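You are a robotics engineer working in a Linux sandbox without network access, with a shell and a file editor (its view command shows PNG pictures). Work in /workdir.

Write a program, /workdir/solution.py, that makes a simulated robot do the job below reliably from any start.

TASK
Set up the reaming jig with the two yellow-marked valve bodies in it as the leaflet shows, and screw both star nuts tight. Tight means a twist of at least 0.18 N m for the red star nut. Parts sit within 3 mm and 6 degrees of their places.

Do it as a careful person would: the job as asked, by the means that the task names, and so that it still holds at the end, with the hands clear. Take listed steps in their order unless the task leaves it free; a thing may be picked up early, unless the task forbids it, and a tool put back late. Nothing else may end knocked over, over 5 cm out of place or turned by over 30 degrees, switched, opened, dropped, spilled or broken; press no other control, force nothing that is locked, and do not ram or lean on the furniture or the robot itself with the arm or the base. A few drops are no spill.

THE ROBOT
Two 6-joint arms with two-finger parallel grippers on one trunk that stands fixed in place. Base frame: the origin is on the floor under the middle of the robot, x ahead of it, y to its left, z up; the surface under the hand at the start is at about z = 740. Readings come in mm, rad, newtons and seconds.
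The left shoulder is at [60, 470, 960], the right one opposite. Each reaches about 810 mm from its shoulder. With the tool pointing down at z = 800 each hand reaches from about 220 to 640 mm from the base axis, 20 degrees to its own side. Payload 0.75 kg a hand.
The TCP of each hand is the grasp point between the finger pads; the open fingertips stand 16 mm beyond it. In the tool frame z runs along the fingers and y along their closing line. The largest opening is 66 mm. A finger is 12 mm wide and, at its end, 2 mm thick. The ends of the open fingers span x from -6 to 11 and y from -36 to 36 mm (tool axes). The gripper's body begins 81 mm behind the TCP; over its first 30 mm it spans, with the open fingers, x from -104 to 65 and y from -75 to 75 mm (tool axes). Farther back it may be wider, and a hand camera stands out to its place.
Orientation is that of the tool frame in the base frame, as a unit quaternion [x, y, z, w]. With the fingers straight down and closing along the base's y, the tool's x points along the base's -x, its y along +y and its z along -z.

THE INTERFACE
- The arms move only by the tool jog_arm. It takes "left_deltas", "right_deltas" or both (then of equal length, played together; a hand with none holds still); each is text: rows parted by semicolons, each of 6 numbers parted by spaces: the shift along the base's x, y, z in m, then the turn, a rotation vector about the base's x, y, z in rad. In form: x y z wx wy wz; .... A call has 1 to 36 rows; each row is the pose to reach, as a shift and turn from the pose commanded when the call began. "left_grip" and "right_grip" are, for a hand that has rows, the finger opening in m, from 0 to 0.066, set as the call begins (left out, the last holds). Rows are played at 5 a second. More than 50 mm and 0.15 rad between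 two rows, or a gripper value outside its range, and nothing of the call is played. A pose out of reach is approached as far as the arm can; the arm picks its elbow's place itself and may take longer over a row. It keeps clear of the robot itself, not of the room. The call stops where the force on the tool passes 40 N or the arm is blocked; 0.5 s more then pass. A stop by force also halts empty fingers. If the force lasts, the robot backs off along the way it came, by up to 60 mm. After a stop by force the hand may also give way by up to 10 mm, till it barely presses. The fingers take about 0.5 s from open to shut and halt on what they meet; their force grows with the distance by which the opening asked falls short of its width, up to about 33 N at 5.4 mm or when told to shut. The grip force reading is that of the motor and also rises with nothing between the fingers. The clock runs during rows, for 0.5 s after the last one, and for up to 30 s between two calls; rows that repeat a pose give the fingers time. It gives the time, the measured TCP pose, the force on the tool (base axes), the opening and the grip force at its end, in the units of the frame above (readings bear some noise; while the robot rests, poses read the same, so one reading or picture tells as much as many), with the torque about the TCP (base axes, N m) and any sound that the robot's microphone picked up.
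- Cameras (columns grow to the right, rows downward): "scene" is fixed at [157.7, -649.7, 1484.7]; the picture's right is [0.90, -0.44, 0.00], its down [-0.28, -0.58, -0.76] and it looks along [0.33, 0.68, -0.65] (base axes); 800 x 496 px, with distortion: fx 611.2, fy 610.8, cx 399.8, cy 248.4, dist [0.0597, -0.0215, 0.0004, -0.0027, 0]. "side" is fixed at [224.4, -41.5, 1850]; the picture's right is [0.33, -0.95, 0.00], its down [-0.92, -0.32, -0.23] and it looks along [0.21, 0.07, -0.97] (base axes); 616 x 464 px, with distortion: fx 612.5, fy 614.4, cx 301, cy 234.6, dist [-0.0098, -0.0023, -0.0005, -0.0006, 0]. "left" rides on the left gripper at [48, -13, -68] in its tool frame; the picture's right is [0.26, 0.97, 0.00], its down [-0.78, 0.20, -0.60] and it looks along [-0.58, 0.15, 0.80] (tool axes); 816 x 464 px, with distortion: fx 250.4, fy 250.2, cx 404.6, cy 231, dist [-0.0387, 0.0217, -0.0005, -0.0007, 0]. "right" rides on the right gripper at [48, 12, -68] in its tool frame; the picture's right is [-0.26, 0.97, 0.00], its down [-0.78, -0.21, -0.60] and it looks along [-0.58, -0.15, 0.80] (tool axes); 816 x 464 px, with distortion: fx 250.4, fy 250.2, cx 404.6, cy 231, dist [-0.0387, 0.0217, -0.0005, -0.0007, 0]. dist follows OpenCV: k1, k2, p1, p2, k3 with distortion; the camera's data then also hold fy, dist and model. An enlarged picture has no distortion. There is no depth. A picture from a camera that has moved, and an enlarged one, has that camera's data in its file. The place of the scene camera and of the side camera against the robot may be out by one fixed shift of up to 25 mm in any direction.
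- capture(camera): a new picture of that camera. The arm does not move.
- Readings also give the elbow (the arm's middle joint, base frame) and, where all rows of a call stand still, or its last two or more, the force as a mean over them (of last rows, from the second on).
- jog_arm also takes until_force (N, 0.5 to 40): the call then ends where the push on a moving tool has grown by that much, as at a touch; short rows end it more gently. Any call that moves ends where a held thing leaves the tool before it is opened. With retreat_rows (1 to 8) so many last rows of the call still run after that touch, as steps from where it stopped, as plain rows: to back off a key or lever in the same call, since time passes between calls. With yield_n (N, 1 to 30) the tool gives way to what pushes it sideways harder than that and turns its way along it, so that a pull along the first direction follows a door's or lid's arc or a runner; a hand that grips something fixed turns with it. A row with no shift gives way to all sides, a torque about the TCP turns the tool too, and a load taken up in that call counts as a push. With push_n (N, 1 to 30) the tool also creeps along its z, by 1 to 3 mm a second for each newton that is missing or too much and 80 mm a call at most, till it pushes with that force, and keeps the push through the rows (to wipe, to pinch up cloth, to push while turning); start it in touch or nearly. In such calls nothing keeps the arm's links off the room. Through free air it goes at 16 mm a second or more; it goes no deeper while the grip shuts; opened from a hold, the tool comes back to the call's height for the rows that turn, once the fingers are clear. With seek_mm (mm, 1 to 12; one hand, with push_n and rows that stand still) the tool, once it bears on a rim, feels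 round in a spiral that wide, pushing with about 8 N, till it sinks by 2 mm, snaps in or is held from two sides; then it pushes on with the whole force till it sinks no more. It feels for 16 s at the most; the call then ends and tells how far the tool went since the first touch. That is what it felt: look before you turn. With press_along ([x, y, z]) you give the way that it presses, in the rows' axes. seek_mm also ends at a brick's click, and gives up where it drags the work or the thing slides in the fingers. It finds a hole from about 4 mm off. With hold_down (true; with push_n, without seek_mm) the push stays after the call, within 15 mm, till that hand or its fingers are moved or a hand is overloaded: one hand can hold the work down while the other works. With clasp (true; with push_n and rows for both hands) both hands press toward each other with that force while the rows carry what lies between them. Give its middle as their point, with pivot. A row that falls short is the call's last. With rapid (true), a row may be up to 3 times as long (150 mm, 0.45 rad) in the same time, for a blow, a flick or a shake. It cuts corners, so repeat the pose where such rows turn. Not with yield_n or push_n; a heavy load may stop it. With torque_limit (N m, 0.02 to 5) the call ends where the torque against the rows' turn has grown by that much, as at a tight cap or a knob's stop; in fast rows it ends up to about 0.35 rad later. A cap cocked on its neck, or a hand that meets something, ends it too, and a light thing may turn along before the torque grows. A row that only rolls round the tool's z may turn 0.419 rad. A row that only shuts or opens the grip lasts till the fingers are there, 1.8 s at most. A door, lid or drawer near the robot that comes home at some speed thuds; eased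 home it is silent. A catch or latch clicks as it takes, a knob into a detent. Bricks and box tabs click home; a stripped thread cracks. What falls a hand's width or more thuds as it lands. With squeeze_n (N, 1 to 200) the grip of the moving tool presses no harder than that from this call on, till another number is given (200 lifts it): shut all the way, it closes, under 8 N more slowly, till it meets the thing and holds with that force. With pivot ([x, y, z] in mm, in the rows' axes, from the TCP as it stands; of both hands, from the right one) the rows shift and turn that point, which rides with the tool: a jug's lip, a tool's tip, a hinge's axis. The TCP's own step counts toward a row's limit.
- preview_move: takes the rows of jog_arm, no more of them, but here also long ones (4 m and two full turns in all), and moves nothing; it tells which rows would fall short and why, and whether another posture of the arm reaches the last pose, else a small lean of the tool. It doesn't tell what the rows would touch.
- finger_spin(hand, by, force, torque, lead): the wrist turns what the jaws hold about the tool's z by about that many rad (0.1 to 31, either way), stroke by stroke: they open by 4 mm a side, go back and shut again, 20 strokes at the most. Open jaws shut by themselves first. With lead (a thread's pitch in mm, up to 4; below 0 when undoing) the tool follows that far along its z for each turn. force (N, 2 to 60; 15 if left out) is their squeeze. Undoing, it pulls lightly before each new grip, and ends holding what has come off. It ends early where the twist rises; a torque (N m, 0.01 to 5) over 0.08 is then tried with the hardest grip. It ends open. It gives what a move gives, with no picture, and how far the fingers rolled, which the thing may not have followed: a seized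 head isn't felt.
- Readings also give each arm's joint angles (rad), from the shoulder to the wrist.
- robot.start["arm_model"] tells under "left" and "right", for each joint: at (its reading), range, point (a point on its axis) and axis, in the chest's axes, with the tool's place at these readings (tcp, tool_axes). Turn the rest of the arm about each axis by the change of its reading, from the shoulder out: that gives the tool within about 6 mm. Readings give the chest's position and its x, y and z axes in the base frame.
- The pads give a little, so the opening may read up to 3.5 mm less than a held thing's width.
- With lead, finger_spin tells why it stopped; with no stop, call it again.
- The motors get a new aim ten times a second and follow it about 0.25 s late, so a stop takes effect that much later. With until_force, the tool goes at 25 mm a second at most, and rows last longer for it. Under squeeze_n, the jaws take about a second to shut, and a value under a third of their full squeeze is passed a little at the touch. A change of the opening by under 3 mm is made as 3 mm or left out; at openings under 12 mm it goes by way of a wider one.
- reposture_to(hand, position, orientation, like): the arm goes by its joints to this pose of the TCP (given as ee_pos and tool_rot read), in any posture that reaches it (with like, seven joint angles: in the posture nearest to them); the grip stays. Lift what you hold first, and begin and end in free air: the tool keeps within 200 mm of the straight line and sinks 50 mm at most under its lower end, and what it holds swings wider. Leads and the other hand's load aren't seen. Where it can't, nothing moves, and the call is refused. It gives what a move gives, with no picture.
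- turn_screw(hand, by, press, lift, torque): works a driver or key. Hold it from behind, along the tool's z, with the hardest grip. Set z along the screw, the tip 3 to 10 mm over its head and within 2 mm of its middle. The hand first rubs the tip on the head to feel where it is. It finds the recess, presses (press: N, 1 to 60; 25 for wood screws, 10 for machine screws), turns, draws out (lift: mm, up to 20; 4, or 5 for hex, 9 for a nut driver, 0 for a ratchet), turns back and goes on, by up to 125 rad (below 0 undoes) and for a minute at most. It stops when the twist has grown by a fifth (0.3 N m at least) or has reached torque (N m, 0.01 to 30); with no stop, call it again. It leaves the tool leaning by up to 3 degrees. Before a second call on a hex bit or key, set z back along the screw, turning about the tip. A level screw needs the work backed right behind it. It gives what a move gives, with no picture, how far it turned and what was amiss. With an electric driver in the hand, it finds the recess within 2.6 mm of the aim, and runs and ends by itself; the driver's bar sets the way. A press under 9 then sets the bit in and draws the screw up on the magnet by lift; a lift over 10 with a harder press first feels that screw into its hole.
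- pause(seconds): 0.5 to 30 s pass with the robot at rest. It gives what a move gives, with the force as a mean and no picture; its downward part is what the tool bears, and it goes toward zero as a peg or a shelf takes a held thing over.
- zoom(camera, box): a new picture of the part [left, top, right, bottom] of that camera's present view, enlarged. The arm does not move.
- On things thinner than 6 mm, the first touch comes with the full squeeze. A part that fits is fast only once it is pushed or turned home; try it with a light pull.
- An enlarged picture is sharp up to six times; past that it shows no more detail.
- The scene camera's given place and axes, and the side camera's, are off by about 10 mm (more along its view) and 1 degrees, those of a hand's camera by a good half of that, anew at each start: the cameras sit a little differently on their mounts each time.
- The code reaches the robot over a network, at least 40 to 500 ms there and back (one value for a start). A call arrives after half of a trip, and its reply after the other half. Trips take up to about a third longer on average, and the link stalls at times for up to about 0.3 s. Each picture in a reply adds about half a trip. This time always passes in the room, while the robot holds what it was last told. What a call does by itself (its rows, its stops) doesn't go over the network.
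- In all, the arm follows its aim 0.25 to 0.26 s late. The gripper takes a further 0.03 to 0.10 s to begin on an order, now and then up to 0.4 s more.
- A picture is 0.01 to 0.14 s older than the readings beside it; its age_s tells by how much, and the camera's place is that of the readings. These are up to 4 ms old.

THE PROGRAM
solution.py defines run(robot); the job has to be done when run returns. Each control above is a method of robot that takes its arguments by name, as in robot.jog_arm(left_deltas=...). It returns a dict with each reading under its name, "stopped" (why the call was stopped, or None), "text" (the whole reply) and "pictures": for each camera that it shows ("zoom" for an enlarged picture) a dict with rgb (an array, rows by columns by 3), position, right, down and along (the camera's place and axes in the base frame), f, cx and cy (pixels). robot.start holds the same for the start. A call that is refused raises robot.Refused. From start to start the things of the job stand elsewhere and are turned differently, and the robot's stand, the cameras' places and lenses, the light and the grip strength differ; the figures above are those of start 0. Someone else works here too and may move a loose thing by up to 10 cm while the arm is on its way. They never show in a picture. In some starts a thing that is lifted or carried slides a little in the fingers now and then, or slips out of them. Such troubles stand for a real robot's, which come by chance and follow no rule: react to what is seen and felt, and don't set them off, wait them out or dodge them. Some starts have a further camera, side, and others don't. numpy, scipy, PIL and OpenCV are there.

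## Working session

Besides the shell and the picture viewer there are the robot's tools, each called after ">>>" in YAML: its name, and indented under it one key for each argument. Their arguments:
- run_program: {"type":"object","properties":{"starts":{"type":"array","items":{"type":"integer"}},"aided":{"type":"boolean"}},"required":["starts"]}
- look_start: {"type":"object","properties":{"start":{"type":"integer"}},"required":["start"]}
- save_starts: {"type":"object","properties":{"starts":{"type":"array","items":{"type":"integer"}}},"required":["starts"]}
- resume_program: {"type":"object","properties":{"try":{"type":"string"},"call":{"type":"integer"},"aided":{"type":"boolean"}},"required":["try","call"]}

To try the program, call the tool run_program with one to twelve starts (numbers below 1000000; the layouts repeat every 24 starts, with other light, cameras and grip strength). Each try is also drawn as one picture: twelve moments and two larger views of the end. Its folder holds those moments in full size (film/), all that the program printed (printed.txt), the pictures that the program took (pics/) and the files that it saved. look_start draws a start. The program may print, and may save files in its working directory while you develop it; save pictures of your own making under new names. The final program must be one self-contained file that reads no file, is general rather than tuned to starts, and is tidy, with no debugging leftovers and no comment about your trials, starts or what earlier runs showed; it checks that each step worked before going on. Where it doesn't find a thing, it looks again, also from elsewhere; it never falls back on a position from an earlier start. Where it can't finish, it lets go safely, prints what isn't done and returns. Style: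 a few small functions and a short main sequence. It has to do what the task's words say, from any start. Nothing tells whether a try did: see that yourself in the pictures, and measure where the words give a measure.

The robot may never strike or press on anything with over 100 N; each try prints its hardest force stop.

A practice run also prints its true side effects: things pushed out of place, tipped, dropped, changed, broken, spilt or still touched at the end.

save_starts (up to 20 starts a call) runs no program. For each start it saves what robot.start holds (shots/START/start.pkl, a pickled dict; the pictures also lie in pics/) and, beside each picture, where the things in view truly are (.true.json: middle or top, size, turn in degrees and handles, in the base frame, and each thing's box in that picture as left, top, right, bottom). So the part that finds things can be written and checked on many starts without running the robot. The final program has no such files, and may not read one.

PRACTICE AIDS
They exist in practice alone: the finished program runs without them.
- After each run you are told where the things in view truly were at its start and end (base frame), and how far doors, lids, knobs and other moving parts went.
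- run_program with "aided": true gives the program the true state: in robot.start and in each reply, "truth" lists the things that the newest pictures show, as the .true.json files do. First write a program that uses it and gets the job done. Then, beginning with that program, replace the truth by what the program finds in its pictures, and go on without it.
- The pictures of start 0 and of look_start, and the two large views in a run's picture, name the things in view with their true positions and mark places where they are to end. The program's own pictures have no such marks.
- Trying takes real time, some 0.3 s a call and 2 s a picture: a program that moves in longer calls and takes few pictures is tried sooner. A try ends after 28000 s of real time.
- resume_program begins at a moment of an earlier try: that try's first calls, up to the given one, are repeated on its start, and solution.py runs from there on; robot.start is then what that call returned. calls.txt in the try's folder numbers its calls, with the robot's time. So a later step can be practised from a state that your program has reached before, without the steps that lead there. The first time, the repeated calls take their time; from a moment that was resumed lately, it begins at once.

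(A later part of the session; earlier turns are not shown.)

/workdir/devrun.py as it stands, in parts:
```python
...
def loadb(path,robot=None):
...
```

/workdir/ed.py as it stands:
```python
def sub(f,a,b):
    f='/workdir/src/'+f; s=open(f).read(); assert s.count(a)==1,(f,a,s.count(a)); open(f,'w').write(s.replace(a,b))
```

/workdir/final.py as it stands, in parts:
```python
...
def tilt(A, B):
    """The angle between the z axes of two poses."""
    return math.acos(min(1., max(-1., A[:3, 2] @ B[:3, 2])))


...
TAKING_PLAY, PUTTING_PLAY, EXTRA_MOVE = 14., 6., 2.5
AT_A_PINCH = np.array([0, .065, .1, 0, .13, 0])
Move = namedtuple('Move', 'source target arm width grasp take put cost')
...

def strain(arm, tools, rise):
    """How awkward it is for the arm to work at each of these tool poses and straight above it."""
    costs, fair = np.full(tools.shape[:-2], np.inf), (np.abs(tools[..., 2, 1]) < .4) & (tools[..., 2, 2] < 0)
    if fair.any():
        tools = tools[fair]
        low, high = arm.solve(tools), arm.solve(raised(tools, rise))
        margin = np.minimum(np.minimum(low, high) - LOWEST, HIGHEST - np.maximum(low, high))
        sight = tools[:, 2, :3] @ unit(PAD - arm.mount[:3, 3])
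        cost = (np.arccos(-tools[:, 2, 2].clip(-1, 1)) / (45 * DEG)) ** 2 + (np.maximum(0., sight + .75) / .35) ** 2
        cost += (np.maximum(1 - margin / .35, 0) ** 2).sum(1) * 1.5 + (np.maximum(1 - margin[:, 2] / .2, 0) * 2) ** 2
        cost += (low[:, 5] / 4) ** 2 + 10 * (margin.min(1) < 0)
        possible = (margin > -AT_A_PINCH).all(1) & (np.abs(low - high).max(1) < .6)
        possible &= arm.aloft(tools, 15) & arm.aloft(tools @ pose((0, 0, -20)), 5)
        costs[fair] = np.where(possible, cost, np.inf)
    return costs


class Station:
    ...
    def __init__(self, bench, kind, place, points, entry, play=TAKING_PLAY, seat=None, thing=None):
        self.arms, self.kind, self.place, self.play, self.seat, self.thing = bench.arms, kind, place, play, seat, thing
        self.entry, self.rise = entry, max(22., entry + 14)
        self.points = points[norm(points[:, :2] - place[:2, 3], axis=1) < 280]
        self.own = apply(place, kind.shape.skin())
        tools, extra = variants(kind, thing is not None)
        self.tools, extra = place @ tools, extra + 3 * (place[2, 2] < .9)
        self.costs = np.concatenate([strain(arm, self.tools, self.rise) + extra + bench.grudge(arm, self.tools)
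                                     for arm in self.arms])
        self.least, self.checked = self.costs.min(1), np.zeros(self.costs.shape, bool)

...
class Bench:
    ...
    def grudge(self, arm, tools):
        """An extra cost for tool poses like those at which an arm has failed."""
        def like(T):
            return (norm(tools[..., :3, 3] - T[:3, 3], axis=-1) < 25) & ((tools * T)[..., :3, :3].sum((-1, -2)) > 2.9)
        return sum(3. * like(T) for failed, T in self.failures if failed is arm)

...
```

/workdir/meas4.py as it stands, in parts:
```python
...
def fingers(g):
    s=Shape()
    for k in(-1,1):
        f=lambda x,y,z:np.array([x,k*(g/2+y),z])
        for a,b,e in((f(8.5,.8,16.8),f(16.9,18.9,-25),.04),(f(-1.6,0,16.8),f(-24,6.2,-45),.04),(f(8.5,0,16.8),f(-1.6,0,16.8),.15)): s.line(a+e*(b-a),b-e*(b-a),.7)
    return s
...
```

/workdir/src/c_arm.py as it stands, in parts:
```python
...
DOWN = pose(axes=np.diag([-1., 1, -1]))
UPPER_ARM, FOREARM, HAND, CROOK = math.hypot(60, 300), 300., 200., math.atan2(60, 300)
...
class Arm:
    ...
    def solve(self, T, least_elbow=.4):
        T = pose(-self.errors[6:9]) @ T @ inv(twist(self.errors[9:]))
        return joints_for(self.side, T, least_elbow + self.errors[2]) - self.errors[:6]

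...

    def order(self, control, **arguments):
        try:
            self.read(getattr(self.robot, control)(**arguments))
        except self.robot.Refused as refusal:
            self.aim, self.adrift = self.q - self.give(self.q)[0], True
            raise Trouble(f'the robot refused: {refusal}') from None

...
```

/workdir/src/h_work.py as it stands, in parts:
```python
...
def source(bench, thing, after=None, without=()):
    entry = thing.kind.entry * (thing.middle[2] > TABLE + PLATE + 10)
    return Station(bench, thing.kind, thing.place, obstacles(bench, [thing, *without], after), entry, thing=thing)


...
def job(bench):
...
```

```bash
cd /workdir; sed -n 1,300p src/h_work.py
```

```text
from g_bench import *  #dev


# ---------------------------------------------------------------- taking and putting

# Fingers that are told to shut all the way would shoot a slipping thing off the table.
SQUEEZE = 7.
AIMS = np.r_[np.zeros((2, 3)), ring(1.5, 0, 4), ring(2.8, 0, 6)]
# A valve body is held by its round neck and may turn about it.
ROLLS = [spin(0, 0, yaw) for yaw in (-.36, -.24, -.12, .12, .24, .36)]


def locate(bench, arm, thing):
    """Looks at a loose thing from close by, and fails if it is not where it was."""
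    before = thing.place
    view = bench.look(arm)
    if thing not in bench.things:
        raise Trouble(f'the {thing.kind.name} has gone')
    height = apply(thing.place, thing.kind.corners)[:, 2].min() - TABLE
    guess, sink = (raised(thing.place, -height), 1.) if height < 4 else (thing.place, 2.)
    lean = .008 if thing.upright and (thing.kind is PILLAR or height < 4) else .05
    guesses = [(guess, 2.), (guess, 6.)] + [(guess @ roll, 2.) for roll in ROLLS if thing.kind is VALVE]
    if thing.kind in (BUSH, NUT):
        guesses.append((guess @ pose(thing.kind.middle) @ UPSIDE_DOWN @ pose(-thing.kind.middle), 3.))
    fits = [refine(view, thing.kind, guess, bench.others(view, thing), slack, sink, lean) for guess, slack in guesses]
    log('  fits', *[share for _, share in fits])  #dev
    place, share = max(fits, key=lambda fit: fit[1] + .1 * (fit is fits[0]))
    log('  locate', before, place, share)  #dev
    dev.snap(view, bench, 'locate', [Thing(thing.kind, place)], thing)  #dev
    if share < .45:
        bench.lose(thing)
        raise Trouble(f'the {thing.kind.name} does not show')
    thing.place, thing.doubt = thing.kind.turned(place, before), norm(apply(inv(camera(view)), thing.middle))
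    moved = untwist(inv(before) @ thing.place)
    if norm(moved[:3]) > 10 or norm(moved[3:]) > 12 * DEG:
        raise Trouble(f'the {thing.kind.name} lies otherwise')


def take(bench, move):
    arm, thing, width, tool = move.arm, move.source.thing, move.width, move.take
    approach = inv(thing.place) @ tool
    hover = apply(thing.place, thing.kind.corners)[:, 2].max() + 14 - apply(tool, PAD)[2]
    outlook, points, wide = raised(tool, hover) @ pose((0, 0, -15)), bench.points(), min(66., width + 30)
    while room(arm, raised(outlook, -8), wide, points) < 5 and outlook[2, 3] < 1000:
        outlook = raised(outlook, 10)
    bench.travel(arm, outlook, wide)
    locate(bench, arm, thing)
    tool = thing.place @ approach
    cost, play = cramp(arm, tool, width, TAKING_PLAY, bench.points(thing), move.source.rise)
    if cost > move.cost + 30:
        raise Trouble(f'something is in the way of the {thing.kind.name}')
    arm.slide(raised(tool, hover - 5), opening=width + play)
    arm.settle(raised(tool, hover - 5), 2., 4.)
    if norm(arm.miss(tool)[:2]) > 5:
        raise Trouble('the hand does not come to its place')
    arm.slide(raised(tool, 1))
    arm.settle(tool, 1.2, 1.2, tries=2)
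    if arm.miss(tool)[2] < -1.2:
        tool = raised(tool, -arm.miss(tool)[2])
        arm.ease(raised(tool, .8))
    with suppress(Trouble):
        arm.grip(width - SQUEEZE)
    log('  gripped', arm.gap, width, arm.miss(tool))  #dev
    if arm.reply['stopped'] or arm.empty() or arm.gap > width + 3:
        arm.grip(max(width + play, arm.gap + 4))
        arm.slide(raised(tool, hover))
        bench.lose(thing)
        raise Trouble(f'the {thing.kind.name} is not between the fingers')
    bench.things.remove(thing)
    arm.held, arm.grasp = thing, inv(arm.tool()) @ tool @ inv(move.grasp)
    arm.grasp[1, 3] = inv(move.grasp)[1, 3]
    arm.slide(raised(tool, move.source.rise))


def best_fit(view, kind, T, prior, moves, others, convincing):
    """Fits a thing from its expected pose and, if that does not convince, from other starts."""
    def fitted(start, reaches):
        share, fit = fit_thing(view, kind, T, prior, reaches, others, start)
        moved = untwist(inv(T) @ fit)
        return share - .02 * math.sqrt(moved @ inv(prior) @ moved), fit
    fits = [fitted(T, (3, 2)), fitted(T, (7, 4, 2))]
    if max(score for score, _ in fits) < convincing:
        fits += [fitted(T @ move, (8, 4, 2)) for move in moves]
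    return max(fits, key=lambda fit: fit[0])


def check_grasp(view):
    """Sees how the thing lies in the fingers, if it shows there."""
    arm = view.arm
    pads = inv(arm.grasp) @ pose(PAD)
    prior = adjoint(pads) @ spread(2.5, .7, 2.5, .02, .06, .03) @ adjoint(pads).T
    slips = [pads @ twist([x, 0, z, 0, pitch, 0]) @ inv(pads)
             for x, z, pitch in product((-4, 0, 4), (-4, 0, 4), (-.15, 0, .15))]
    if arm.held.kind is VALVE:
        prior, slips = prior + spread(0, 0, 0, 0, 0, .1), slips + ROLLS
    share, T = best_fit(view, arm.held.kind, inv(arm.mount) @ arm.grasp, prior, slips, in_view(view, []), .8)
    d = untwist(pose(-PAD) @ arm.mount @ T @ inv(arm.grasp) @ pose(PAD)); log('  in hand', share, d[:3], np.degrees(d[3:]), arm.gap)  #dev
    if share > .35:
        arm.grasp = arm.mount @ T
    else:
        arm.held.doubt = np.inf
    return share > .35


def lower(arm, place, entry):
    """Lowers the held thing in light steps till it sinks no more. Gives how far above its place it stays."""
    tool, foot = place @ inv(arm.grasp), apply(arm.grasp, (0, 0, arm.held.kind.corners[:, 2].min()))
    stalls = 0
    trace = []  #dev
    for _ in range(30):
        miss = arm.miss(tool, foot)
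        height, inside = -miss[2], -miss[2] < entry - 2.5
        trace.append(miss)  #dev
        if height < 0 or stalls > (1 if height < 2 or not entry else 4 if inside else 2):
            break
        if height > entry + 4.5 or (entry and height > entry + 1 and norm(miss[:2]) > .9 and not stalls):
            level = max(min(entry + 3, height), height - 7)
        else:
            level = max(height - (6 if height < entry - 6 and not stalls else 3.2 + stalls / 2), -3)
        shift = (ring(1.2, 0, 3)[stalls % 3] * (stalls > 0) - miss.clip(-2, 2) * (.6, .6, 0)) * inside
        arm.slide(pose(shift) @ raised(tool, level), touching=level < entry + 1 or stalls > 0)
        stalls = stalls + 1 if level < height - 2 and height + arm.miss(tool, foot)[2] < .6 else 0
    log('  lower', *trace)  #dev
    return height


def let_go(bench, arm):
    """Opens the fingers where the thing stands, and lifts them off it."""
    thing, tool = arm.held, arm.tool()
    thing.place = tool @ arm.grasp
    bench.things.append(thing)
    arm.held = None
    arm.grip(arm.gap + 2 + PUTTING_PLAY)
    top = apply(thing.place, thing.kind.corners)[:, 2].max()
    arm.slide(raised(tool, top + 16 - apply(tool, PAD)[2]))
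    return thing


def put(bench, arm, place, tool, entry):
    """Carries the held thing to a place and lets it in, aiming anew where it stays on a rim."""
    kind, blocked = arm.held.kind, 0
    place = kind.turned(place, tool @ arm.grasp, kind.choice)
    bench.travel(arm, raised(place @ inv(arm.grasp), entry + 14))
    for tries, offset in enumerate(AIMS):
        if entry and arm.gap > arm.opening + SQUEEZE + 1.3:
            raise Trouble(f'the {kind.name} is askew in the fingers')
        view = bench.look(arm)
        if not check_grasp(view) and (entry or arm.empty()):
            raise Trouble(f'the {kind.name} does not show in the fingers')
        dev.snap(view, bench, 'above')  #dev
        seen = view.jig @ inv(bench.jig.place) @ place if view.jig is not None and entry else place
        if not entry and kind.shape.distance(apply(inv(place), bench.points())) < 5:
            raise Trouble('the place is not free')
        height = lower(arm, pose(offset) @ seen, entry)
        # The rim of a shallow seat is only a little higher than its bottom.
        if height < (2 + tries / 4 if 0 < entry < 10 else max(.6 * entry, 3)):
            return
        arm.slide(raised(place @ inv(arm.grasp), max(entry, height) + 8), touching=True)
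        blocked += height > entry + 6
        if blocked > 1:
            break
    raise Trouble(f'the {kind.name} does not go in')


def seen_in_seat(bench, arm, thing):
    """Looks at a thing in the jig. Gives the share of its edges found, its pose, and the pose that it should have."""
    kind, view = thing.kind, bench.look(arm)
    eye = camera(view) if view.jig is None else bench.jig.place @ inv(view.jig) @ camera(view)
    place = kind.turned(raised(bench.jig.place @ thing.seat, -thing.sunk), thing.place, kind.choice)
    middle = adjoint(pose(kind.middle))
    prior = middle @ spread(3, 3, 4, *[3 / kind.radius] * 3) @ middle.T
    cocked = [pose((x, y, 3.5), turn(y / kind.radius, -x / kind.radius, 0)) for x, y, _ in ring(4, 0, 4)]
    moves = [inv(place) @ thing.place, *cocked, *map(pose, ring(4, 7, 4))]
    share, T = best_fit(view, kind, inv(eye) @ place, prior, moves, bench.others(view, thing), .95)
    log('  seat', share, apply(inv(place) @ eye @ T, kind.middle) - kind.middle, np.degrees(tilt(place, eye @ T)))  #dev
    dev.snap(view, bench, 'seat', [Thing(kind, camera(view) @ T)], thing)  #dev
    return share, eye @ T, place


def check_seat(bench, arm, thing):
    """Looks, twice if need be, whether a thing sits in its seat; if not, it counts as loose where it is."""
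    for rise in (0, 25):
        if rise:
            arm.slide(raised(arm.tool(), rise) @ pose((12, 0, 0)))
        share, seen, place = seen_in_seat(bench, arm, thing)
        off = apply(seen, thing.kind.middle) - apply(place, thing.kind.middle)
        sight = apply(place, thing.kind.middle) - apply(arm.tool(), arm.mount[:3, 3])
        # Nothing can sit lower than its seat: that much of the offset is an error of distance.
        off -= min(off[2], 0) * sight / sight[2]
        if share > .45 and norm(off) < 3 and tilt(seen, place) < max(4 * DEG, 2.7 / thing.kind.radius):
            thing.place = place
            return
    thing.place, thing.seat = seen, None
    if share < .55:
        bench.lose(thing)
    raise Trouble(f'the {thing.kind.name} is not in its seat')


# ---------------------------------------------------------------- the star nuts

STEP, TWIST, WIDE = 10 * DEG, .33, 46.


def stroke_range(arm, place, grasp, points):
    """The longest stretch of yaws over which a hand can go round a nut's axis, from its clockwise end."""
    tools = [place @ spin(0, 0, k * STEP) @ grasp for k in range(36)]
    qs = [arm.solve(tool) for tool in tools]
    fine = [arm.allows(q, -.1) and np.abs(q - last).max() < .45 and arm.aloft(tool)
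            and room(arm, tool, WIDE, points, 8) > 6
            for tool, q, last in zip(tools, qs, np.roll(qs, 1, 0))]
    length, first = max(((fine * 2 + [False]).index(False, k) - k, k) for k in range(36))
    return first * STEP, (first + min(length - 1, 22)) * STEP


def plan_strokes(bench, nut):
    """The arm, the grasp and the stretch of yaws that suit a nut best."""
    place, points, plans = bench.jig.place @ nut.seat, bench.points(nut), []
    points = points[norm(points[:, :2] - place[:2, 3], axis=1) < 280]
    for arm, grasp in product(bench.arms, grasps(NUT)[0][:17]):
        low, high = stroke_range(arm, raised(place, -THREAD), grasp, points)
        plans.append(((high - low) * grasp[2, 2] ** 2, arm, grasp, low, high))
    merit, *plan = max(plans, key=lambda plan: plan[0])
    if merit <= 0:
        raise Trouble('no hand can turn the star nut')
    return plan


def swing(arm, place, grasp, start, end, sink=0.):
    """Takes the hand round a nut's axis."""
    shares = np.linspace(0, 1, math.ceil(abs(end - start) / .12) + 1)
    arm.follow([arm.solve(raised(place, -sink * t) @ spin(0, 0, start + t * (end - start)) @ grasp) for t in shares],
               touching=True)


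def stroke(arm, nut, place, grasp, start, end, feel):
    """Grips a nut and turns it clockwise, feeling for the twist near the end of its way. Gives the greatest twist."""
    tool = raised(place, -min(nut.sunk, THREAD)) @ spin(0, 0, start) @ grasp
    arm.slide(tool)
    arm.settle(tool, 1., 1., tries=3)
    arm.grip(0)
    if not 28 < arm.gap < 37:
        raise Trouble('the star nut is not between the fingers')
    yaw, felt = start, 0.
    while yaw > end + .01 and felt < TWIST:
        by = min(yaw - end, 1.5 * STEP if feel and nut.sunk > THREAD - 1 else 2 * PI)
        swing(arm, raised(place, -min(nut.sunk, THREAD) - 1.5), grasp, yaw, yaw - by, PITCH * by / (2 * PI))
        yaw, nut.sunk = yaw - by, nut.sunk + PITCH * by / (2 * PI)
        felt = max(felt, arm.reply[arm.name + '_wrist_torque'][2])
    log('  stroke', nut.sunk, inv(place) @ arm.tool() @ inv(grasp), felt, arm.gap)  #dev
    arm.grip(WIDE)
    swing(arm, raised(place, -min(nut.sunk, THREAD)), grasp, yaw, start)
    return felt


def screw(bench, nut, tight):
    """Screws a nut down to its washer, or on until the twist shows twice that it is tight."""
    recover(bench)
    arm, grasp, low, high = plan_strokes(bench, nut)
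    log('NOTE screw', arm.name, np.degrees(tilt(grasp, DOWN)), np.degrees(high - low), nut.sunk)  #dev
    bench.travel(arm, raised(bench.jig.place @ nut.seat, 22) @ spin(0, 0, high) @ grasp, WIDE)
    view = bench.look(arm)
    place = (bench.jig.place if view.jig is None else view.jig) @ nut.seat
    depth, twists = THREAD + (3 if tight else -.2), [0., 0.]
    while nut.sunk < depth - .01 and min(twists[-2:]) < TWIST:
        twists.append(stroke(arm, nut, place, grasp, high, max(low, high - (depth - nut.sunk) / PITCH * 2 * PI), tight))
    log('NOTE sunk', nut.sunk, *twists[-3:])  #dev
    nut.sunk = min(nut.sunk, THREAD + .5)
    arm.slide(raised(arm.tool(), 24))
    share, seen, place = seen_in_seat(bench, arm, nut)
    nut.place, high = place, seen[2, 3] - place[2, 3]
    if share > .4 and high > 3:
        nut.sunk = max(0., nut.sunk - high)
        raise Trouble('the star nut has not come down')
    # Weak fingers ride over the lobes of a tight nut a little short of the full twist.
    if share < .4 or (tight and sorted(twists[-4:])[-2] < TWIST - .06):
        raise Trouble('the star nut is not tight')


# ---------------------------------------------------------------- the job

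def resting_places(bench, kind, points, rests):
    """Free poses in which a thing can be put down for a change of grasp, each with its depth of entry."""
    found = [(hole, kind.entry) for hole in bench.holes(kind) if kind is PILLAR]
    free = (bench.bare > 0).astype(np.uint8)
    cells = ((points[:, :2] - bench.cells[0, 0, :2]) / 10).round().astype(int)
    free[tuple(cells.clip(0, np.array(free.shape) - 1).T)] = 0
    space = 10 * cv2.distanceTransform(free, cv2.DIST_L2, 5) - min(kind.radius, 40)
    cost = 3 * np.maximum(50 - space, 0) + 1e4 * (space < 12)
    for number, y in enumerate((0, 0, -200, 200, 0, 0, 0)):
        spot = bench.cells[np.unravel_index((cost + norm(bench.cells - (340, y, TABLE), axis=2)).argmin(), cost.shape)]
        cost += 1e4 * (norm(bench.cells - spot, axis=2) < 80)
        near = points[norm(points - spot, axis=1) < kind.radius + 100]
        for rest in rests if number < 4 else rests[:1]:
            for yaw in np.arange(0, max(kind.period, .1) if rest[2, 2] > .9 else 2 * PI, PI / 4):
                place = flat(*spot, yaw) @ rest
                if rest[2, 2] > -.9 and kind.shape.distance(apply(inv(place), near)) > 8:
                    found.append((place, 0.))
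    return found
```

```bash
cd /workdir; sed -n 300,570p src/h_work.py; cat t8.py t55.py
```

```text
def obstacles(bench, without, after=None):
    """Points on what stands in the way now, or once the steps up to a kind are done."""
    kinds = STEPS[:STEPS.index(after) + 1] if after else []
    coming = [apply(bench.jig.place @ seat, kind.shape.skin()) for kind in kinds for seat in kind.seats]
    return np.concatenate([bench.points(*without), *coming])


def source(bench, thing, after=None, without=()):
    entry = thing.kind.entry * (thing.middle[2] > TABLE + PLATE + 10)
    return Station(bench, thing.kind, thing.place, obstacles(bench, [thing, *without], after), entry, thing=thing)


def open_seats(bench, kind):
    return [seat for seat in kind.seats if not any(thing.seat is seat for thing in bench.built(kind))]


def plan(bench, things, seats, early=False):
    """For each seat, the first move on the best way of one of the things to it; early, by way of a resting place."""
    kind, sources = things[0].kind, [source(bench, thing) for thing in things]
    after = STEPS[STEPS.index(kind) - 1] if early and kind is not VEE else None
    points = obstacles(bench, [] if things[1:] else things, after)
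    tipped = [kind.rest(pose(axes=thing.place[:3, :3])) for thing in things if not thing.upright]
    rests = kind.rests[:1] + tipped if kind is VALVE else kind.rests if tipped or kind is PILLAR else kind.rests[:1]
    places = resting_places(bench, kind, points, rests)
    for seat in seats:
        target = Station(bench, kind, bench.jig.place @ seat, points, kind.entry, PUTTING_PLAY, seat)
        if seat is seats[0] or kind is PILLAR:
            stops = [Station(bench, kind, place, points, entry)
                     for place, entry in places if norm(place - target.place) > 1]
        move = route(sources, stops, target, not early)
        if move:
            yield move, seat


def set_down(bench, arm):
    """Puts the held thing on a free place: upright if the grasp allows, else on another face, else as it hangs."""
    kind, points = arm.held.kind, bench.points()
    rests = [*kind.rests, kind.rest(pose(axes=(arm.tool() @ arm.grasp)[:3, :3]))]
    places = [(place @ spin(0, 0, 2 * PI * k / kind.turns), entry)
              for place, entry in resting_places(bench, kind, points, rests)
              for k in range(kind.turns) if not entry or arm.held.doubt < np.inf]
    tools = np.array([place for place, _ in places]).reshape(-1, 4, 4) @ inv(arm.grasp)
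    ranks = [np.isclose([rest[2, 2] for rest in rests], place[2, 2], atol=1e-4).argmax() for place, _ in places]
    costs = strain(arm, tools, 28) + bench.grudge(arm, tools) + 10 * np.array(ranks)
    for k in np.argsort(costs)[:np.count_nonzero(costs < np.inf)]:
        if room(arm, tools[k], arm.gap + PUTTING_PLAY, points) > 4:
            bench.failures.append((arm, tools[k]))
            put(bench, arm, places[k][0], tools[k], places[k][1])
            bench.failures.pop()
            return let_go(bench, arm)
    raise Trouble(f'no place for the {kind.name}')


def recover(bench):
    """After a failed move: frees the hands, and finds what has fallen."""
    for arm in bench.arms:
        if arm.held and arm.empty():
            arm.held.place = arm.tool() @ arm.grasp
            log('NOTE lost', arm.held.place)  #dev
            bench.lose(arm.held)
            arm.held = None
        if arm.held:
            set_down(bench, arm)
    if bench.fallen:
        bench.search(bench.fallen)


def review(bench, thing, seat):
    """Looks from the side whether a thing sits in a seat, and counts it as built in or as loose accordingly."""
    with suppress(Trouble):
        arm = bench.look_at(thing.middle, 0, 35 * DEG, 140).arm
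        thing.seat = seat
        check_seat(bench, arm, thing)


def carry(bench, move):
    """Takes a thing from one station to another."""
    thing, arm, tool = move.source.thing, move.arm, move.take
    log('MOVE', thing.kind.name, thing.place, 'relay' if move.target.seat is None else move.target.seat[:2, 3], move.target.place, arm.name, move.width, move.cost, move.take, move.put)  #dev
    bench.last = origin = thing.middle
    try:
        take(bench, move)
        tool = move.put
        put(bench, arm, move.target.place, tool, move.target.entry)
    except Trouble:
        if norm(thing.middle - origin) < 10 and not (arm.held and arm.empty()):
            bench.failures.append((arm, tool))
        raise
    let_go(bench, arm)
    if move.target.seat is not None:
        thing.seat = move.target.seat
        check_seat(bench, arm, thing)


def move_aside(bench, things):
    """Takes the first of these things that can be moved to a resting place."""
    for thing in things:
        for move, _ in plan(bench, [thing], open_seats(bench, thing.kind)[:1], early=True):
            carry(bench, move)
            return True
    return False


def hemmed_in(bench, thing):
    """Whether loose neighbours make a thing much harder to take."""
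    return source(bench, thing).ease() > source(bench, thing, None, bench.loose()).ease() + 15


def make_room(bench, thing):
    """Moves aside the loose neighbour that is most in the way of taking a thing."""
    near = [other for other in bench.loose() if other.kind in STEPS[2:] and 1 < norm(other.middle - thing.middle) < 150]
    return move_aside(bench, sorted(near, key=lambda other: (source(bench, thing, None, [other]).ease(),
                                                             norm(other.middle - thing.middle))))


def fetch_early(bench, kind):
    """Brings out from behind the jig what could hardly be reached over it after this step."""
    def barred(thing):
        without = bench.loose() if hemmed_in(bench, thing) else []
        now, soon, last = (source(bench, thing, after, without) for after in (None, kind, thing.kind))
        return last.ease() > 4 and soon.ease() > now.ease() + 1

    recover(bench)
    for _ in range(5):
        near = [thing for thing in bench.loose() if thing.kind in STEPS and thing.kind is not PILLAR
                and norm(thing.middle - bench.jig.middle) < 260 and barred(thing)]
        near.sort(key=lambda thing: source(bench, thing).ease())
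        if not (move_aside(bench, near) or any(make_room(bench, thing) for thing in near if hemmed_in(bench, thing))):
            return


def question(bench, thing):
    """Looks again at a thing that no hand can take, and puts it last among its kind."""
    with suppress(Trouble):
        locate(bench, bench.look_at(thing.middle, 0, 25 * DEG, 200).arm, thing)
    thing.doubt *= 10


def build(bench, kind):
    """Brings one more thing of a kind into the jig; the hardest seat comes first."""
    dev.save(bench)  #dev
    recover(bench)
    bench.search(kind)
    for thing, seat in product(bench.loose(kind), open_seats(bench, kind)):
        if thing.upright and norm(thing.middle - apply(bench.jig.place @ seat, kind.middle)) < 7:
            review(bench, thing, seat)
    seats = open_seats(bench, kind)
    things = sorted(bench.loose(kind), key=lambda thing: thing.doubt)[:len(seats)]
    things = [thing for thing in things if bench.floor(thing.middle) > TABLE][:1] or things
    if seats and not things:
        raise Barred(f'no {kind.name} was found')
    for _ in range(4 if seats else 0):
        move, seat = max(plan(bench, things, seats), key=lambda planned: planned[0].cost, default=(None, None))
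        if (not move or move.cost > 20 and hemmed_in(bench, things[0])) and make_room(bench, things[0]):
            break
        if not move:
            question(bench, things[0])
            raise Barred(f'no hand can take the {kind.name}')
        carry(bench, move)
        if move.target.seat is not None:
            return
        things, seats = [move.source.thing], [seat]
    if seats:
        raise Trouble(f'a {kind.name} is not at its seat yet')


def insist(tries, step, *arguments):
    """Repeats a step till it works."""
    for left in reversed(range(tries)):
        try:
            return step(*arguments)
        except Trouble as trouble:
            log('TROUBLE', trouble)  #dev
            if not left:
                raise


def take_out(bench, thing):
    """Moves a thing from the jig to a resting place."""
    recover(bench)
    thing.seat = None
    if thing in bench.things and bench.floor(thing.middle) > TABLE:
        move_aside(bench, [thing])


def check_supports(bench, kind):
    """Clears the jig of a valve body or bridge that will not sit, and looks at what it has to rest on."""
    for thing in bench.loose(kind):
        insist(3, take_out, bench, thing)
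    for thing in bench.built(VEE if kind is VALVE else VALVE):
        if all(norm(thing.middle - other.middle) > 55 for other in bench.built(kind)):
            review(bench, thing, thing.seat)


def dismantle(bench, kind):
    """Takes the jig apart as far as it takes to find and reach a thing that has fallen into it or behind it."""
    for thing in bench.built(WASHER) + bench.built(BUSH) + bench.built(BRIDGE):
        insist(3, take_out, bench, thing)
    bench.last, bench.fallen = bench.jig.middle, kind
    recover(bench)
    for stuck in [thing for thing in bench.loose(kind) if source(bench, thing).ease() > 30]:
        for thing in sorted(bench.built(VALVE) + bench.built(PILLAR),
                            key=lambda thing: norm(thing.middle - stuck.middle))[:2]:
            insist(3, take_out, bench, thing)
            if move_aside(bench, [stuck]):
                break


def fill(bench, kind):
    """Fills the seats of a kind."""
    if open_seats(bench, kind):
        with suppress(Trouble):
            insist(4, fetch_early, bench, kind)
    while open_seats(bench, kind):
        insist(4, build, bench, kind)


def assemble(bench):
    """Goes through the leaflet's steps, and through them again where one keeps failing."""
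    for left in reversed(range(5)):
        try:
            for kind in STEPS:
                fill(bench, kind)
            return
        except Trouble as trouble:
            if not left:
                raise
            log('NOTE step back', kind.name, trouble)  #dev
            with suppress(Trouble):
                if isinstance(trouble, Barred) and left % 2 == 0 and not bench.built(NUT):
                    dismantle(bench, kind)
                elif kind in (VALVE, BRIDGE):
                    check_supports(bench, kind)


def withdraw(bench):
    """Sets down what the hands hold and takes them clear."""
    with suppress(Trouble):
        insist(3, recover, bench)
    for arm in bench.arms if bench.jig else ():
        with suppress(Trouble):
            insist(3, bench.travel_alone, arm, arm.parking)


def job(bench):
    bench.survey()
    assemble(bench)
    # One nut screwed home alone would tip the bridge, so both are run down before either is tightened.
    first, second = bench.built(NUT)
    for nut, tight in ((first, False), (second, True), (first, True)):
        dev.save(bench)  #dev
        insist(4, screw, bench, nut, tight)


def run(robot):
    bench = Bench(robot)
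    try:
        job(bench)
    except Trouble as trouble:
        missing = [kind.name for kind in STEPS if len(bench.built(kind)) < len(kind.seats)]
        print(f'Not done: {trouble}.')
        print(f'Still to go in: {", ".join(missing) or "nothing"}. The star nuts are not both tight.')
    withdraw(bench)
# offline planning of whole job: t8.py layouts...
from devrun import *
import time,h_work
def plan(i):
    b=loadb('sv/%d.pkl'%i); out=[]; t0=time.time(); dev.quiet=True; n=[0]
    b.failures=[]; b.fallen=None; b.swings=[0]
    def do(bench,m):
        thing=m.source.thing; n[0]+=1
        tl=lambda T:int(np.degrees(tilt(T,DOWN))+.5)
        c=m.source.least.min()
        ask=norm(inv(thing.place)@m.take-m.grasp)>.01
        if m.cost>8.5 or ask or m.target.place[2,2]<.9 or (thing.kind is PILLAR and m.cost>2) or thing.place[2,2]<.9 or (m.target.seat is None and m.target.place[0,3]>430 and thing.kind is not PILLAR): out.append('%s(%d,%d)%s%s c%.1f t%d/%d%s'%(thing.kind.name.split()[-1][:4],*thing.place[:2,3],'>(%d,%d)'%tuple(m.target.place[:2,3]) if m.target.seat is None else '',m.arm.name[0],m.cost,tl(m.take),tl(m.put),'*'*int(ask)))
        thing.place=m.target.place; thing.seat=m.target.seat
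    h_work.carry=do; b.survey=lambda:None; b.search=lambda *a:None; dev.save=lambda b:None
    def screw(b,nut,tight):
        if tight:
            arm,g,lo,hi=plan_strokes(b,nut)
            if hi-lo<100*DEG: out.append('%s%d/%d'%(arm.name[0],np.degrees(tilt(g,DOWN)),np.degrees(hi-lo)))
    h_work.screw=screw; h_work.insist=lambda n,f,*a:f(*a)
    try: job(b)
    except Trouble as e: out.append('FAIL %s'%e)
    print(i,'%.0fs'%(time.time()-t0),'n%d'%n[0],'; '.join(out),flush=True)
if __name__=='__main__':
    from multiprocessing import Pool
    with Pool(2,maxtasksperchild=1) as p: p.map(plan,[int(a) for a in sys.argv[1:]] or range(24),1)
import sys; sys.path[:0]=['/workdir','/workdir/src']
from c_arm import *
import pickle,re,glob
rows={(r[0],r[1]):r for r in pickle.load(open('lag.pkl','rb'))}
W={'valve':2.,'bridge':3.4,'vee':.7,'guide':.7,'washer':.3,'star':.3}
out=[]
for f in sorted(glob.glob('runs/04[12]_*/log.txt')):
    run=f.split('/')[1]
    for l in open(f):
        w=l.split()
        if ' MOVE ' in l: kind=w[3]
        if ' gripped ' in l and (run,int(w[0])+1) in rows:
            _,n,Q,q0,q,dt,gap,gf,s=rows[run,int(w[0])+1]
            F=links(s,q0); at=[x[:3,3] for x in F]; tw=joint_twists(s,F)
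            tq=sum(-w_/1000*(tw[2]+tw[3]*p[1]-tw[4]*p[0])[1] for p,w_ in (((at[1]+at[2])/2,7.8),((at[2]+at[3])/2,7.4),(apply(F[6],(-12,0,-120)),8.3),(at[6],W[kind])))
            out.append((tq,kind,run,n,q[1]-Q[-1,1],q0[1]-q[1],q0[2]))
for o in sorted(out)[-40:]: print('%.2f %s %s %d lag %.3f (static %.3f) moved %.3f q3 %.2f'%(*o[:5],o[0]*.00425+.004,*o[5:]))
```

```bash
cd /workdir; grep -n "weight" src/*.py | head -20; grep -n "Kind(" -A3 src/b_models.py | head -60; cat o1.txt; cat ed.py
```

```text
src/a_geo.py:254:        weight = np.minimum(norm(along, axis=1) * 4, 1)
src/a_geo.py:266:        return np.c_[slide, np.cross(points, slide)], offset, b * peak, weight
src/a_geo.py:276:            J, offset, step, weight = self.scan(T, points, ways, reach, self.tones if image is None else image)
src/a_geo.py:283:                weighted = J.T * (weight * total / (total + .15) / (2 * width) ** 2)
src/a_geo.py:284:                H = weighted @ J + trust
src/a_geo.py:285:                d = np.linalg.solve(H, weighted @ ((match * offset).sum(1) / total) - trust @ moved)
src/a_geo.py:287:        return T, float(weight @ (total > .15) / weight.sum()), inv(H)
src/b_models.py:125:    def __init__(self, name, shape, colour, period, turns=1, holds=(), seats=(), entry=0., weight=0., tipped=()):
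src/b_models.py:127:        self.holds, self.seats, self.entry, self.weight = holds, seats, entry, weight
src/c_arm.py:115:        weights = [(1, (at[1] + at[2]) / 2, 7.8), (2, (at[2] + at[3]) / 2, 7.4),
src/c_arm.py:116:                   (5, apply(frames[6], (-12, 0, -120)), 8.3), (5, at[6], self.held.kind.weight if self.held else 0)]
src/c_arm.py:119:                     for last, p, w in weights)
src/d_see.py:219:    weights = [np.eye(3) - np.outer(ray, ray) for ray in rays] + [spread(.001, .001, 100 if level else .001)]
src/d_see.py:221:    return np.linalg.solve(sum(weights), sum(W @ origin for W, origin in zip(weights, origins)))
146:JIG = Kind('jig', jig_shape(), 'steel', 2 * PI)
147:RACK = Kind('rack', rack_shape(), 'steel', PI)
148-RACK_HOLES = [flat(-25, 0, 18), flat(25, 0, 18)]
149:FULL_RACK = Kind('full rack', rack_shape().add(pillar_shape(), RACK_HOLES[0]).add(pillar_shape(), RACK_HOLES[1]),
150-                 'steel', PI)
151:VEE = Kind('vee block', vee_shape(), 'black', PI, 2, [(PI / 2, 30, 15), (0, 14, 11.5)],
152-           [raised(pocket, -POCKET_DEPTH) for pocket in POCKETS], POCKET_DEPTH, .7, [ON_FACE, ON_END, UPSIDE_DOWN])
153:PILLAR = Kind('guide pillar', pillar_shape(), 'steel', 0, ROUND, [(0, 12, 30), (0, 12, 54)], pair(132, 0), 14, .8,
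154-              [spin(0, PI / 2 + .06, 0)])
155:VALVE = Kind('valve body', valve_shape(), 'brass', 2 * PI, 1, [(k * PI / 12, 27, 37.5) for k in range(24)],
156-             pair(50, VALVE_FOOT), 8, 2., [spin(.06 - PI / 2, 0, 0)])
157:BRIDGE = Kind('bridge plate', bridge_shape(), 'blue', PI, 2, [(0, 40, 2)], [flat(0, 10, BRIDGE_FOOT)],
158-              STUD_TOP - BRIDGE_FOOT, 3.4)
159:BUSH = Kind('guide bush', bush_shape(), 'steel', 0, ROUND, [(0, 30, 13)], pair(50, BRIDGE_TOP - 11), 11, .5,
160-            [ON_END, UPSIDE_DOWN])
161:WASHER = Kind('washer', washer_shape(), 'brass', 0, ROUND, [(0, 24, 2)], pair(102, BRIDGE_TOP), STUD_TOP - BRIDGE_TOP,
162-              .3, [ON_END])
163:NUT = Kind('star nut', nut_shape(), 'red', 0, ROUND, [(0, 35, 8.5)], pair(102, BRIDGE_TOP + 8 + THREAD), 8, .3,
164-           [ON_END, UPSIDE_DOWN])
165-STEPS = [VEE, PILLAR, VALVE, BRIDGE, BUSH, WASHER, NUT]
166-
start [635.37  32.09 811.11] q [ 0.57  1.11  0.72  0.21  0.58 -0.22]
1 [634.  31. 839.] [ 0.58  1.05  0.74  0.2   0.61 -0.21] held  27.2 jig          low 787 hand  45.2 jig         
2 [633.  32. 856.] [ 0.58  1.02  0.74  0.19  0.64 -0.21] held  31.9 vee block    low 805 hand  56.4 jig         
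3 [631.  40. 862.] [ 0.56  0.99  0.77  0.21  0.66 -0.26] held  33.8 vee block    low 810 hand  50.4 jig         
4 [629.  49. 868.] [ 0.55  0.96  0.8   0.24  0.68 -0.3 ] held  38.1 vee block    low 815 hand  47.0 jig         
5 [624.  62. 867.] [ 0.53  0.93  0.85  0.27  0.71 -0.4 ] held  38.5 vee block    low 814 hand  41.3 jig         
6 [616.  76. 876.] [ 0.51  0.88  0.91  0.31  0.75 -0.48] held  39.6 vee block    low 821 hand  36.4 jig         
7 [607.  90. 889.] [ 0.49  0.82  0.96  0.34  0.79 -0.56] held  43.0 vee block    low 834 hand  41.0 jig         
8 [598. 104. 903.] [ 0.47  0.76  1.01  0.37  0.84 -0.64] held  48.3 jig          low 847 hand  60.0 bridge plate
9 [587. 117. 916.] [ 0.45  0.71  1.06  0.4   0.89 -0.71] held  32.7 jig          low 860 hand  60.0 bridge plate
10 [576. 131. 930.] [ 0.43  0.65  1.11  0.43  0.93 -0.79] held  19.9 jig          low 874 hand  60.0 bridge plate
11 [564. 143. 943.] [ 0.41  0.6   1.16  0.46  0.97 -0.85] held  23.5 jig          low 887 hand  60.0 bridge plate
12 [551. 156. 957.] [ 0.38  0.54  1.21  0.48  1.02 -0.92] held  24.2 jig          low 900 hand  60.0 bridge plate
13 [538. 167. 956.] [ 0.36  0.5   1.29  0.52  1.02 -1.01] held  22.5 jig          low 899 hand  60.0 bridge plate
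def sub(f,a,b):
    f='/workdir/src/'+f; s=open(f).read(); assert s.count(a)==1,(f,a,s.count(a)); open(f,'w').write(s.replace(a,b))
```

```bash
cd /workdir; OMP_NUM_THREADS=1 python t55.py 2>&1 | tail -30; grep -hE "TROUBLE" runs/04[12]_*/log.txt | sed -E 's/^ *[0-9]+ +[0-9.]* *//' | sort | uniq -c | sort -rn | head -30
```

```text
10.46 valve 042_start315 330 lag 0.056 (static 0.048) moved 0.023 q3 0.91
10.46 valve 042_start312 277 lag 0.056 (static 0.048) moved 0.026 q3 0.98
10.48 valve 042_start316 300 lag 0.054 (static 0.049) moved 0.031 q3 0.80
10.49 valve 042_start313 254 lag 0.047 (static 0.049) moved 0.038 q3 0.96
10.51 valve 042_start316 324 lag 0.057 (static 0.049) moved 0.033 q3 0.97
10.52 valve 041_start236 305 lag 0.040 (static 0.049) moved 0.039 q3 0.90
10.55 valve 041_start260 366 lag 0.055 (static 0.049) moved 0.035 q3 0.88
10.56 valve 041_start224 445 lag 0.059 (static 0.049) moved 0.031 q3 0.98
10.64 bridge 042_start314 402 lag 0.055 (static 0.049) moved 0.038 q3 1.21
10.65 valve 042_start320 382 lag 0.053 (static 0.049) moved 0.028 q3 0.96
10.68 valve 042_start312 328 lag 0.057 (static 0.049) moved 0.026 q3 0.85
10.69 valve 041_start247 429 lag 0.050 (static 0.049) moved 0.041 q3 0.89
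10.70 valve 041_start223 413 lag 0.059 (static 0.049) moved 0.026 q3 0.88
10.70 valve 042_start319 450 lag 0.053 (static 0.049) moved 0.038 q3 0.87
10.72 valve 042_start315 355 lag 0.056 (static 0.050) moved 0.033 q3 0.89
10.73 valve 041_start260 299 lag 0.056 (static 0.050) moved 0.032 q3 0.89
10.73 valve 041_start236 239 lag 0.055 (static 0.050) moved 0.033 q3 0.89
10.74 valve 041_start189 390 lag 0.053 (static 0.050) moved 0.039 q3 0.84
10.87 valve 041_start260 343 lag 0.055 (static 0.050) moved 0.032 q3 0.81
10.88 valve 041_start236 282 lag 0.056 (static 0.050) moved 0.035 q3 0.80
10.98 valve 042_start321 318 lag 0.045 (static 0.051) moved 0.042 q3 0.77
11.01 valve 042_start314 42 lag 0.057 (static 0.051) moved 0.036 q3 0.79
11.09 bridge 041_start224 731 lag 0.056 (static 0.051) moved 0.056 q3 0.94
11.10 valve 041_start224 279 lag 0.054 (static 0.051) moved 0.037 q3 0.71
11.10 valve 042_start320 339 lag 0.064 (static 0.051) moved 0.024 q3 0.77
11.12 valve 041_start224 422 lag 0.059 (static 0.051) moved 0.029 q3 0.75
11.14 bridge 041_start224 540 lag 0.046 (static 0.051) moved 0.063 q3 0.91
11.18 valve 041_start229 331 lag 0.052 (static 0.052) moved 0.037 q3 0.75
11.24 valve 042_start320 293 lag 0.062 (static 0.052) moved 0.031 q3 0.73
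11.42 bridge 041_start173 569 lag 0.058 (static 0.053) moved 0.049 q3 0.82
     20 TROUBLE no hand can take the guide bush
      7 TROUBLE the vee block has gone
      7 TROUBLE the arm fell short
      4 TROUBLE the vee block is askew in the fingers
      4 TROUBLE the star nut lies otherwise
      3 TROUBLE the vee block lies otherwise
      3 TROUBLE stopped in row 4 (left hand): the held thing left the tool; the commanded pose is now the measured one
      2 TROUBLE the vee block is not in its seat
      2 TROUBLE the vee block is not between the fingers
      2 TROUBLE the valve body lies otherwise
      2 TROUBLE stopped in row 4 (right hand): the held thing left the tool; the commanded pose is now the measured one
      2 TROUBLE stopped in row 1 (right hand): the held thing left the tool; the commanded pose is now the measured one
      1 TROUBLE the washer has gone
      1 TROUBLE the valve body has gone
      1 TROUBLE the guide pillar does not show
      1 TROUBLE the guide pillar does not go in
      1 TROUBLE the bridge plate is not in its seat
      1 TROUBLE stopped in row 8 (right hand): the held thing left the tool; the commanded pose is now the measured one
      1 TROUBLE stopped in row 7 (right hand): the held thing left the tool; the commanded pose is now the measured one
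      1 TROUBLE stopped in row 6 (right hand): the force on the tool passed its limit at 40 N (the readings are from after the stop); the commanded pose is now the measured one
      1 TROUBLE stopped in row 6 (left hand): the held thing left the tool; the commanded pose is now the measured one
      1 TROUBLE stopped in row 5 (right hand): the held thing left the tool; the commanded pose is now the measured one
      1 TROUBLE stopped in row 5 (left hand): the force on the tool passed its limit at 40 N (the readings are from after the stop); the commanded pose is now the measured one
      1 TROUBLE stopped in row 3 (right hand): the held thing left the tool; the commanded pose is now the measured one
      1 TROUBLE stopped in row 18 (right hand): the arm was blocked; the commanded pose is now the measured one
      1 TROUBLE stopped in row 15 (right hand): the held thing left the tool; the commanded pose is now the measured one
      1 TROUBLE stopped in row 1 (left hand): the held thing left the tool; the commanded pose is now the measured one
```

```bash
cd /workdir; cp -r src src_042; cp final.py final_042.py; cp final.py solution.py
(OMP_NUM_THREADS=1 timeout 500 python t8.py 8 13 > o_before.txt 2>&1); cat o_before.txt
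python - <<'E'
from ed import sub
sub('c_arm.py','''    def order(self, control''','''    def burden(self, tools, q, weight):
        """The torque on the shoulder at each of these tool poses, with a load in the fingers."""
        def reach(behind):
            return norm(tools[:, :2, 3] - behind * tools[:, :2, 2] - (60, 470 * self.side), axis=1)
        elbow = UPPER_ARM * np.sin(q[:, 1] + CROOK)
        return (7.6 * elbow + 3.7 * reach(HAND) + 8.3 * reach(120) + weight * reach(0)) / 1000

    def order(self, control''')
sub('f_plan.py','def strain(arm, tools, rise):','def strain(arm, tools, rise, weight):')
sub('f_plan.py','''        possible = (margin''','''        cost += (np.maximum(arm.burden(tools, low, weight) - EASY_BURDEN, 0) / .25) ** 2
        possible = (margin''')
sub('f_plan.py','''AT_A_PINCH =''','''EASY_BURDEN = 10.6
AT_A_PINCH =''')
sub('f_plan.py','''strain(arm, self.tools, self.rise) + extra + bench.grudge(arm, self.tools)
                                     for arm in self.arms])''','''strain(arm, self.tools, self.rise, kind.weight) + extra
                                     + bench.grudge(arm, self.tools) for arm in self.arms])''')
sub('h_work.py','strain(arm, tools, 28)','strain(arm, tools, 28, kind.weight)')
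E
grep -n "strain(" src/*.py
cat > t56.py <<'E'
# offline plan, printing heavy takes and puts
from devrun import *
import time,h_work
def plan(i):
    b=loadb('sv/%d.pkl'%i); out=[]; t0=time.time(); dev.quiet=True; n=[0]
    b.failures=[]; b.fallen=None; b.swings=[0]
    def do(bench,m):
        thing=m.source.thing; n[0]+=1
        tl=lambda T:int(np.degrees(tilt(T,DOWN))+.5)
        T=np.array([m.take,m.put]); q=m.arm.solve(T); tq=m.arm.burden(T,q,thing.kind.weight)
        if tq.max()>10.6: out.append('%s(%d,%d)%s%s c%.1f t%d/%d tq%.2f/%.2f q3 %.2f'%(thing.kind.name.split()[0][:4],*thing.place[:2,3],'>(%d,%d)'%tuple(m.target.place[:2,3]) if m.target.seat is None else '',m.arm.name[0],m.cost,tl(m.take),tl(m.put),*tq,q[0,2]))
        thing.place=m.target.place; thing.seat=m.target.seat
    h_work.carry=do; b.survey=lambda:None; b.search=lambda *a:None; dev.save=lambda b:None
    h_work.screw=lambda *a:None; h_work.insist=lambda n,f,*a:f(*a)
    if os.environ.get('EB'):
        import f_plan; f_plan.EASY_BURDEN=float(os.environ['EB'])
    try: job(b)
    except Trouble as e: out.append('FAIL %s'%e)
    print(i,'%.0fs'%(time.time()-t0),'n%d'%n[0],'; '.join(out),flush=True)
if __name__=='__main__':
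    import os
    from multiprocessing import Pool
    with Pool(2,maxtasksperchild=1) as p: p.map(plan,[int(a) for a in sys.argv[1:]] or range(24),1)
E
echo before; EB=99 OMP_NUM_THREADS=1 python t56.py 8 13; echo after; OMP_NUM_THREADS=1 python t56.py 8 13
```

```text
8 22s n23 bloc(647,78)>(380,230)l c9.2 t32/30*; pill(512,332)l c4.9 t55/55; body(652,29)>(401,240)l c9.8 t39/37*; body(739,-209)>(457,-137)r c13.2 t51/50*; bush(606,-286)>(450,-30)r c3.7 t16/16; wash(486,-205)>(450,-30)r c4.0 t16/16; nut(523,-117)>(450,-30)r c3.9 t16/16; l41/70
13 26s n25 bloc(387,374)>(410,-70)l c9.2 t30/30; bloc(555,242)l c3.8 t33/30*; bloc(608,114)l c6.0 t26/23*; pill(640,302)>(320,100)l c3.4 t15/16; body(622,-11)>(327,107)r c10.5 t41/41
src/f_plan.py:63:def strain(arm, tools, rise, weight):
src/f_plan.py:94:        self.costs = np.concatenate([strain(arm, self.tools, self.rise, kind.weight) + extra
src/h_work.py:344:    costs = strain(arm, tools, 28, kind.weight) + bench.grudge(arm, tools) + 10 * np.array(ranks)
before
8 21s n23 valv(652,29)>(401,240)l c9.8 t39/37 tq11.34/8.25 q3 0.72; valv(739,-209)>(457,-137)r c13.2 t51/50 tq10.96/9.29 q3 0.84; valv(457,-137)l c3.6 t45/45 tq11.20/9.64 q3 0.86; brid(381,15)l c1.7 t30/30 tq9.67/11.35 q3 1.63
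13 25s n25 valv(622,-11)>(327,107)r c10.5 t41/41 tq11.25/10.47 q3 0.71; brid(373,20)>(350,-200)r c5.0 t8/8 tq10.89/7.42 q3 1.06; brid(350,-200)r c1.9 t37/37 tq9.00/11.49 q3 1.46
after
8 21s n24 valv(652,29)>(397,247)l c14.1 t45/45 tq11.18/6.56 q3 0.88; valv(739,-209)>(438,-130)r c18.5 t51/50 tq10.96/8.36 q3 0.84; valv(438,-130)>(390,251)l c7.1 t45/45 tq10.77/8.56 q3 1.10; brid(381,15)l c7.8 t41/41 tq9.48/11.18 q3 1.72
13 26s n25 valv(622,-11)>(331,100)r c17.3 t41/41 tq11.18/9.74 q3 0.78; brid(330,180)l c10.3 t41/41 tq6.83/11.30 q3 2.22
```

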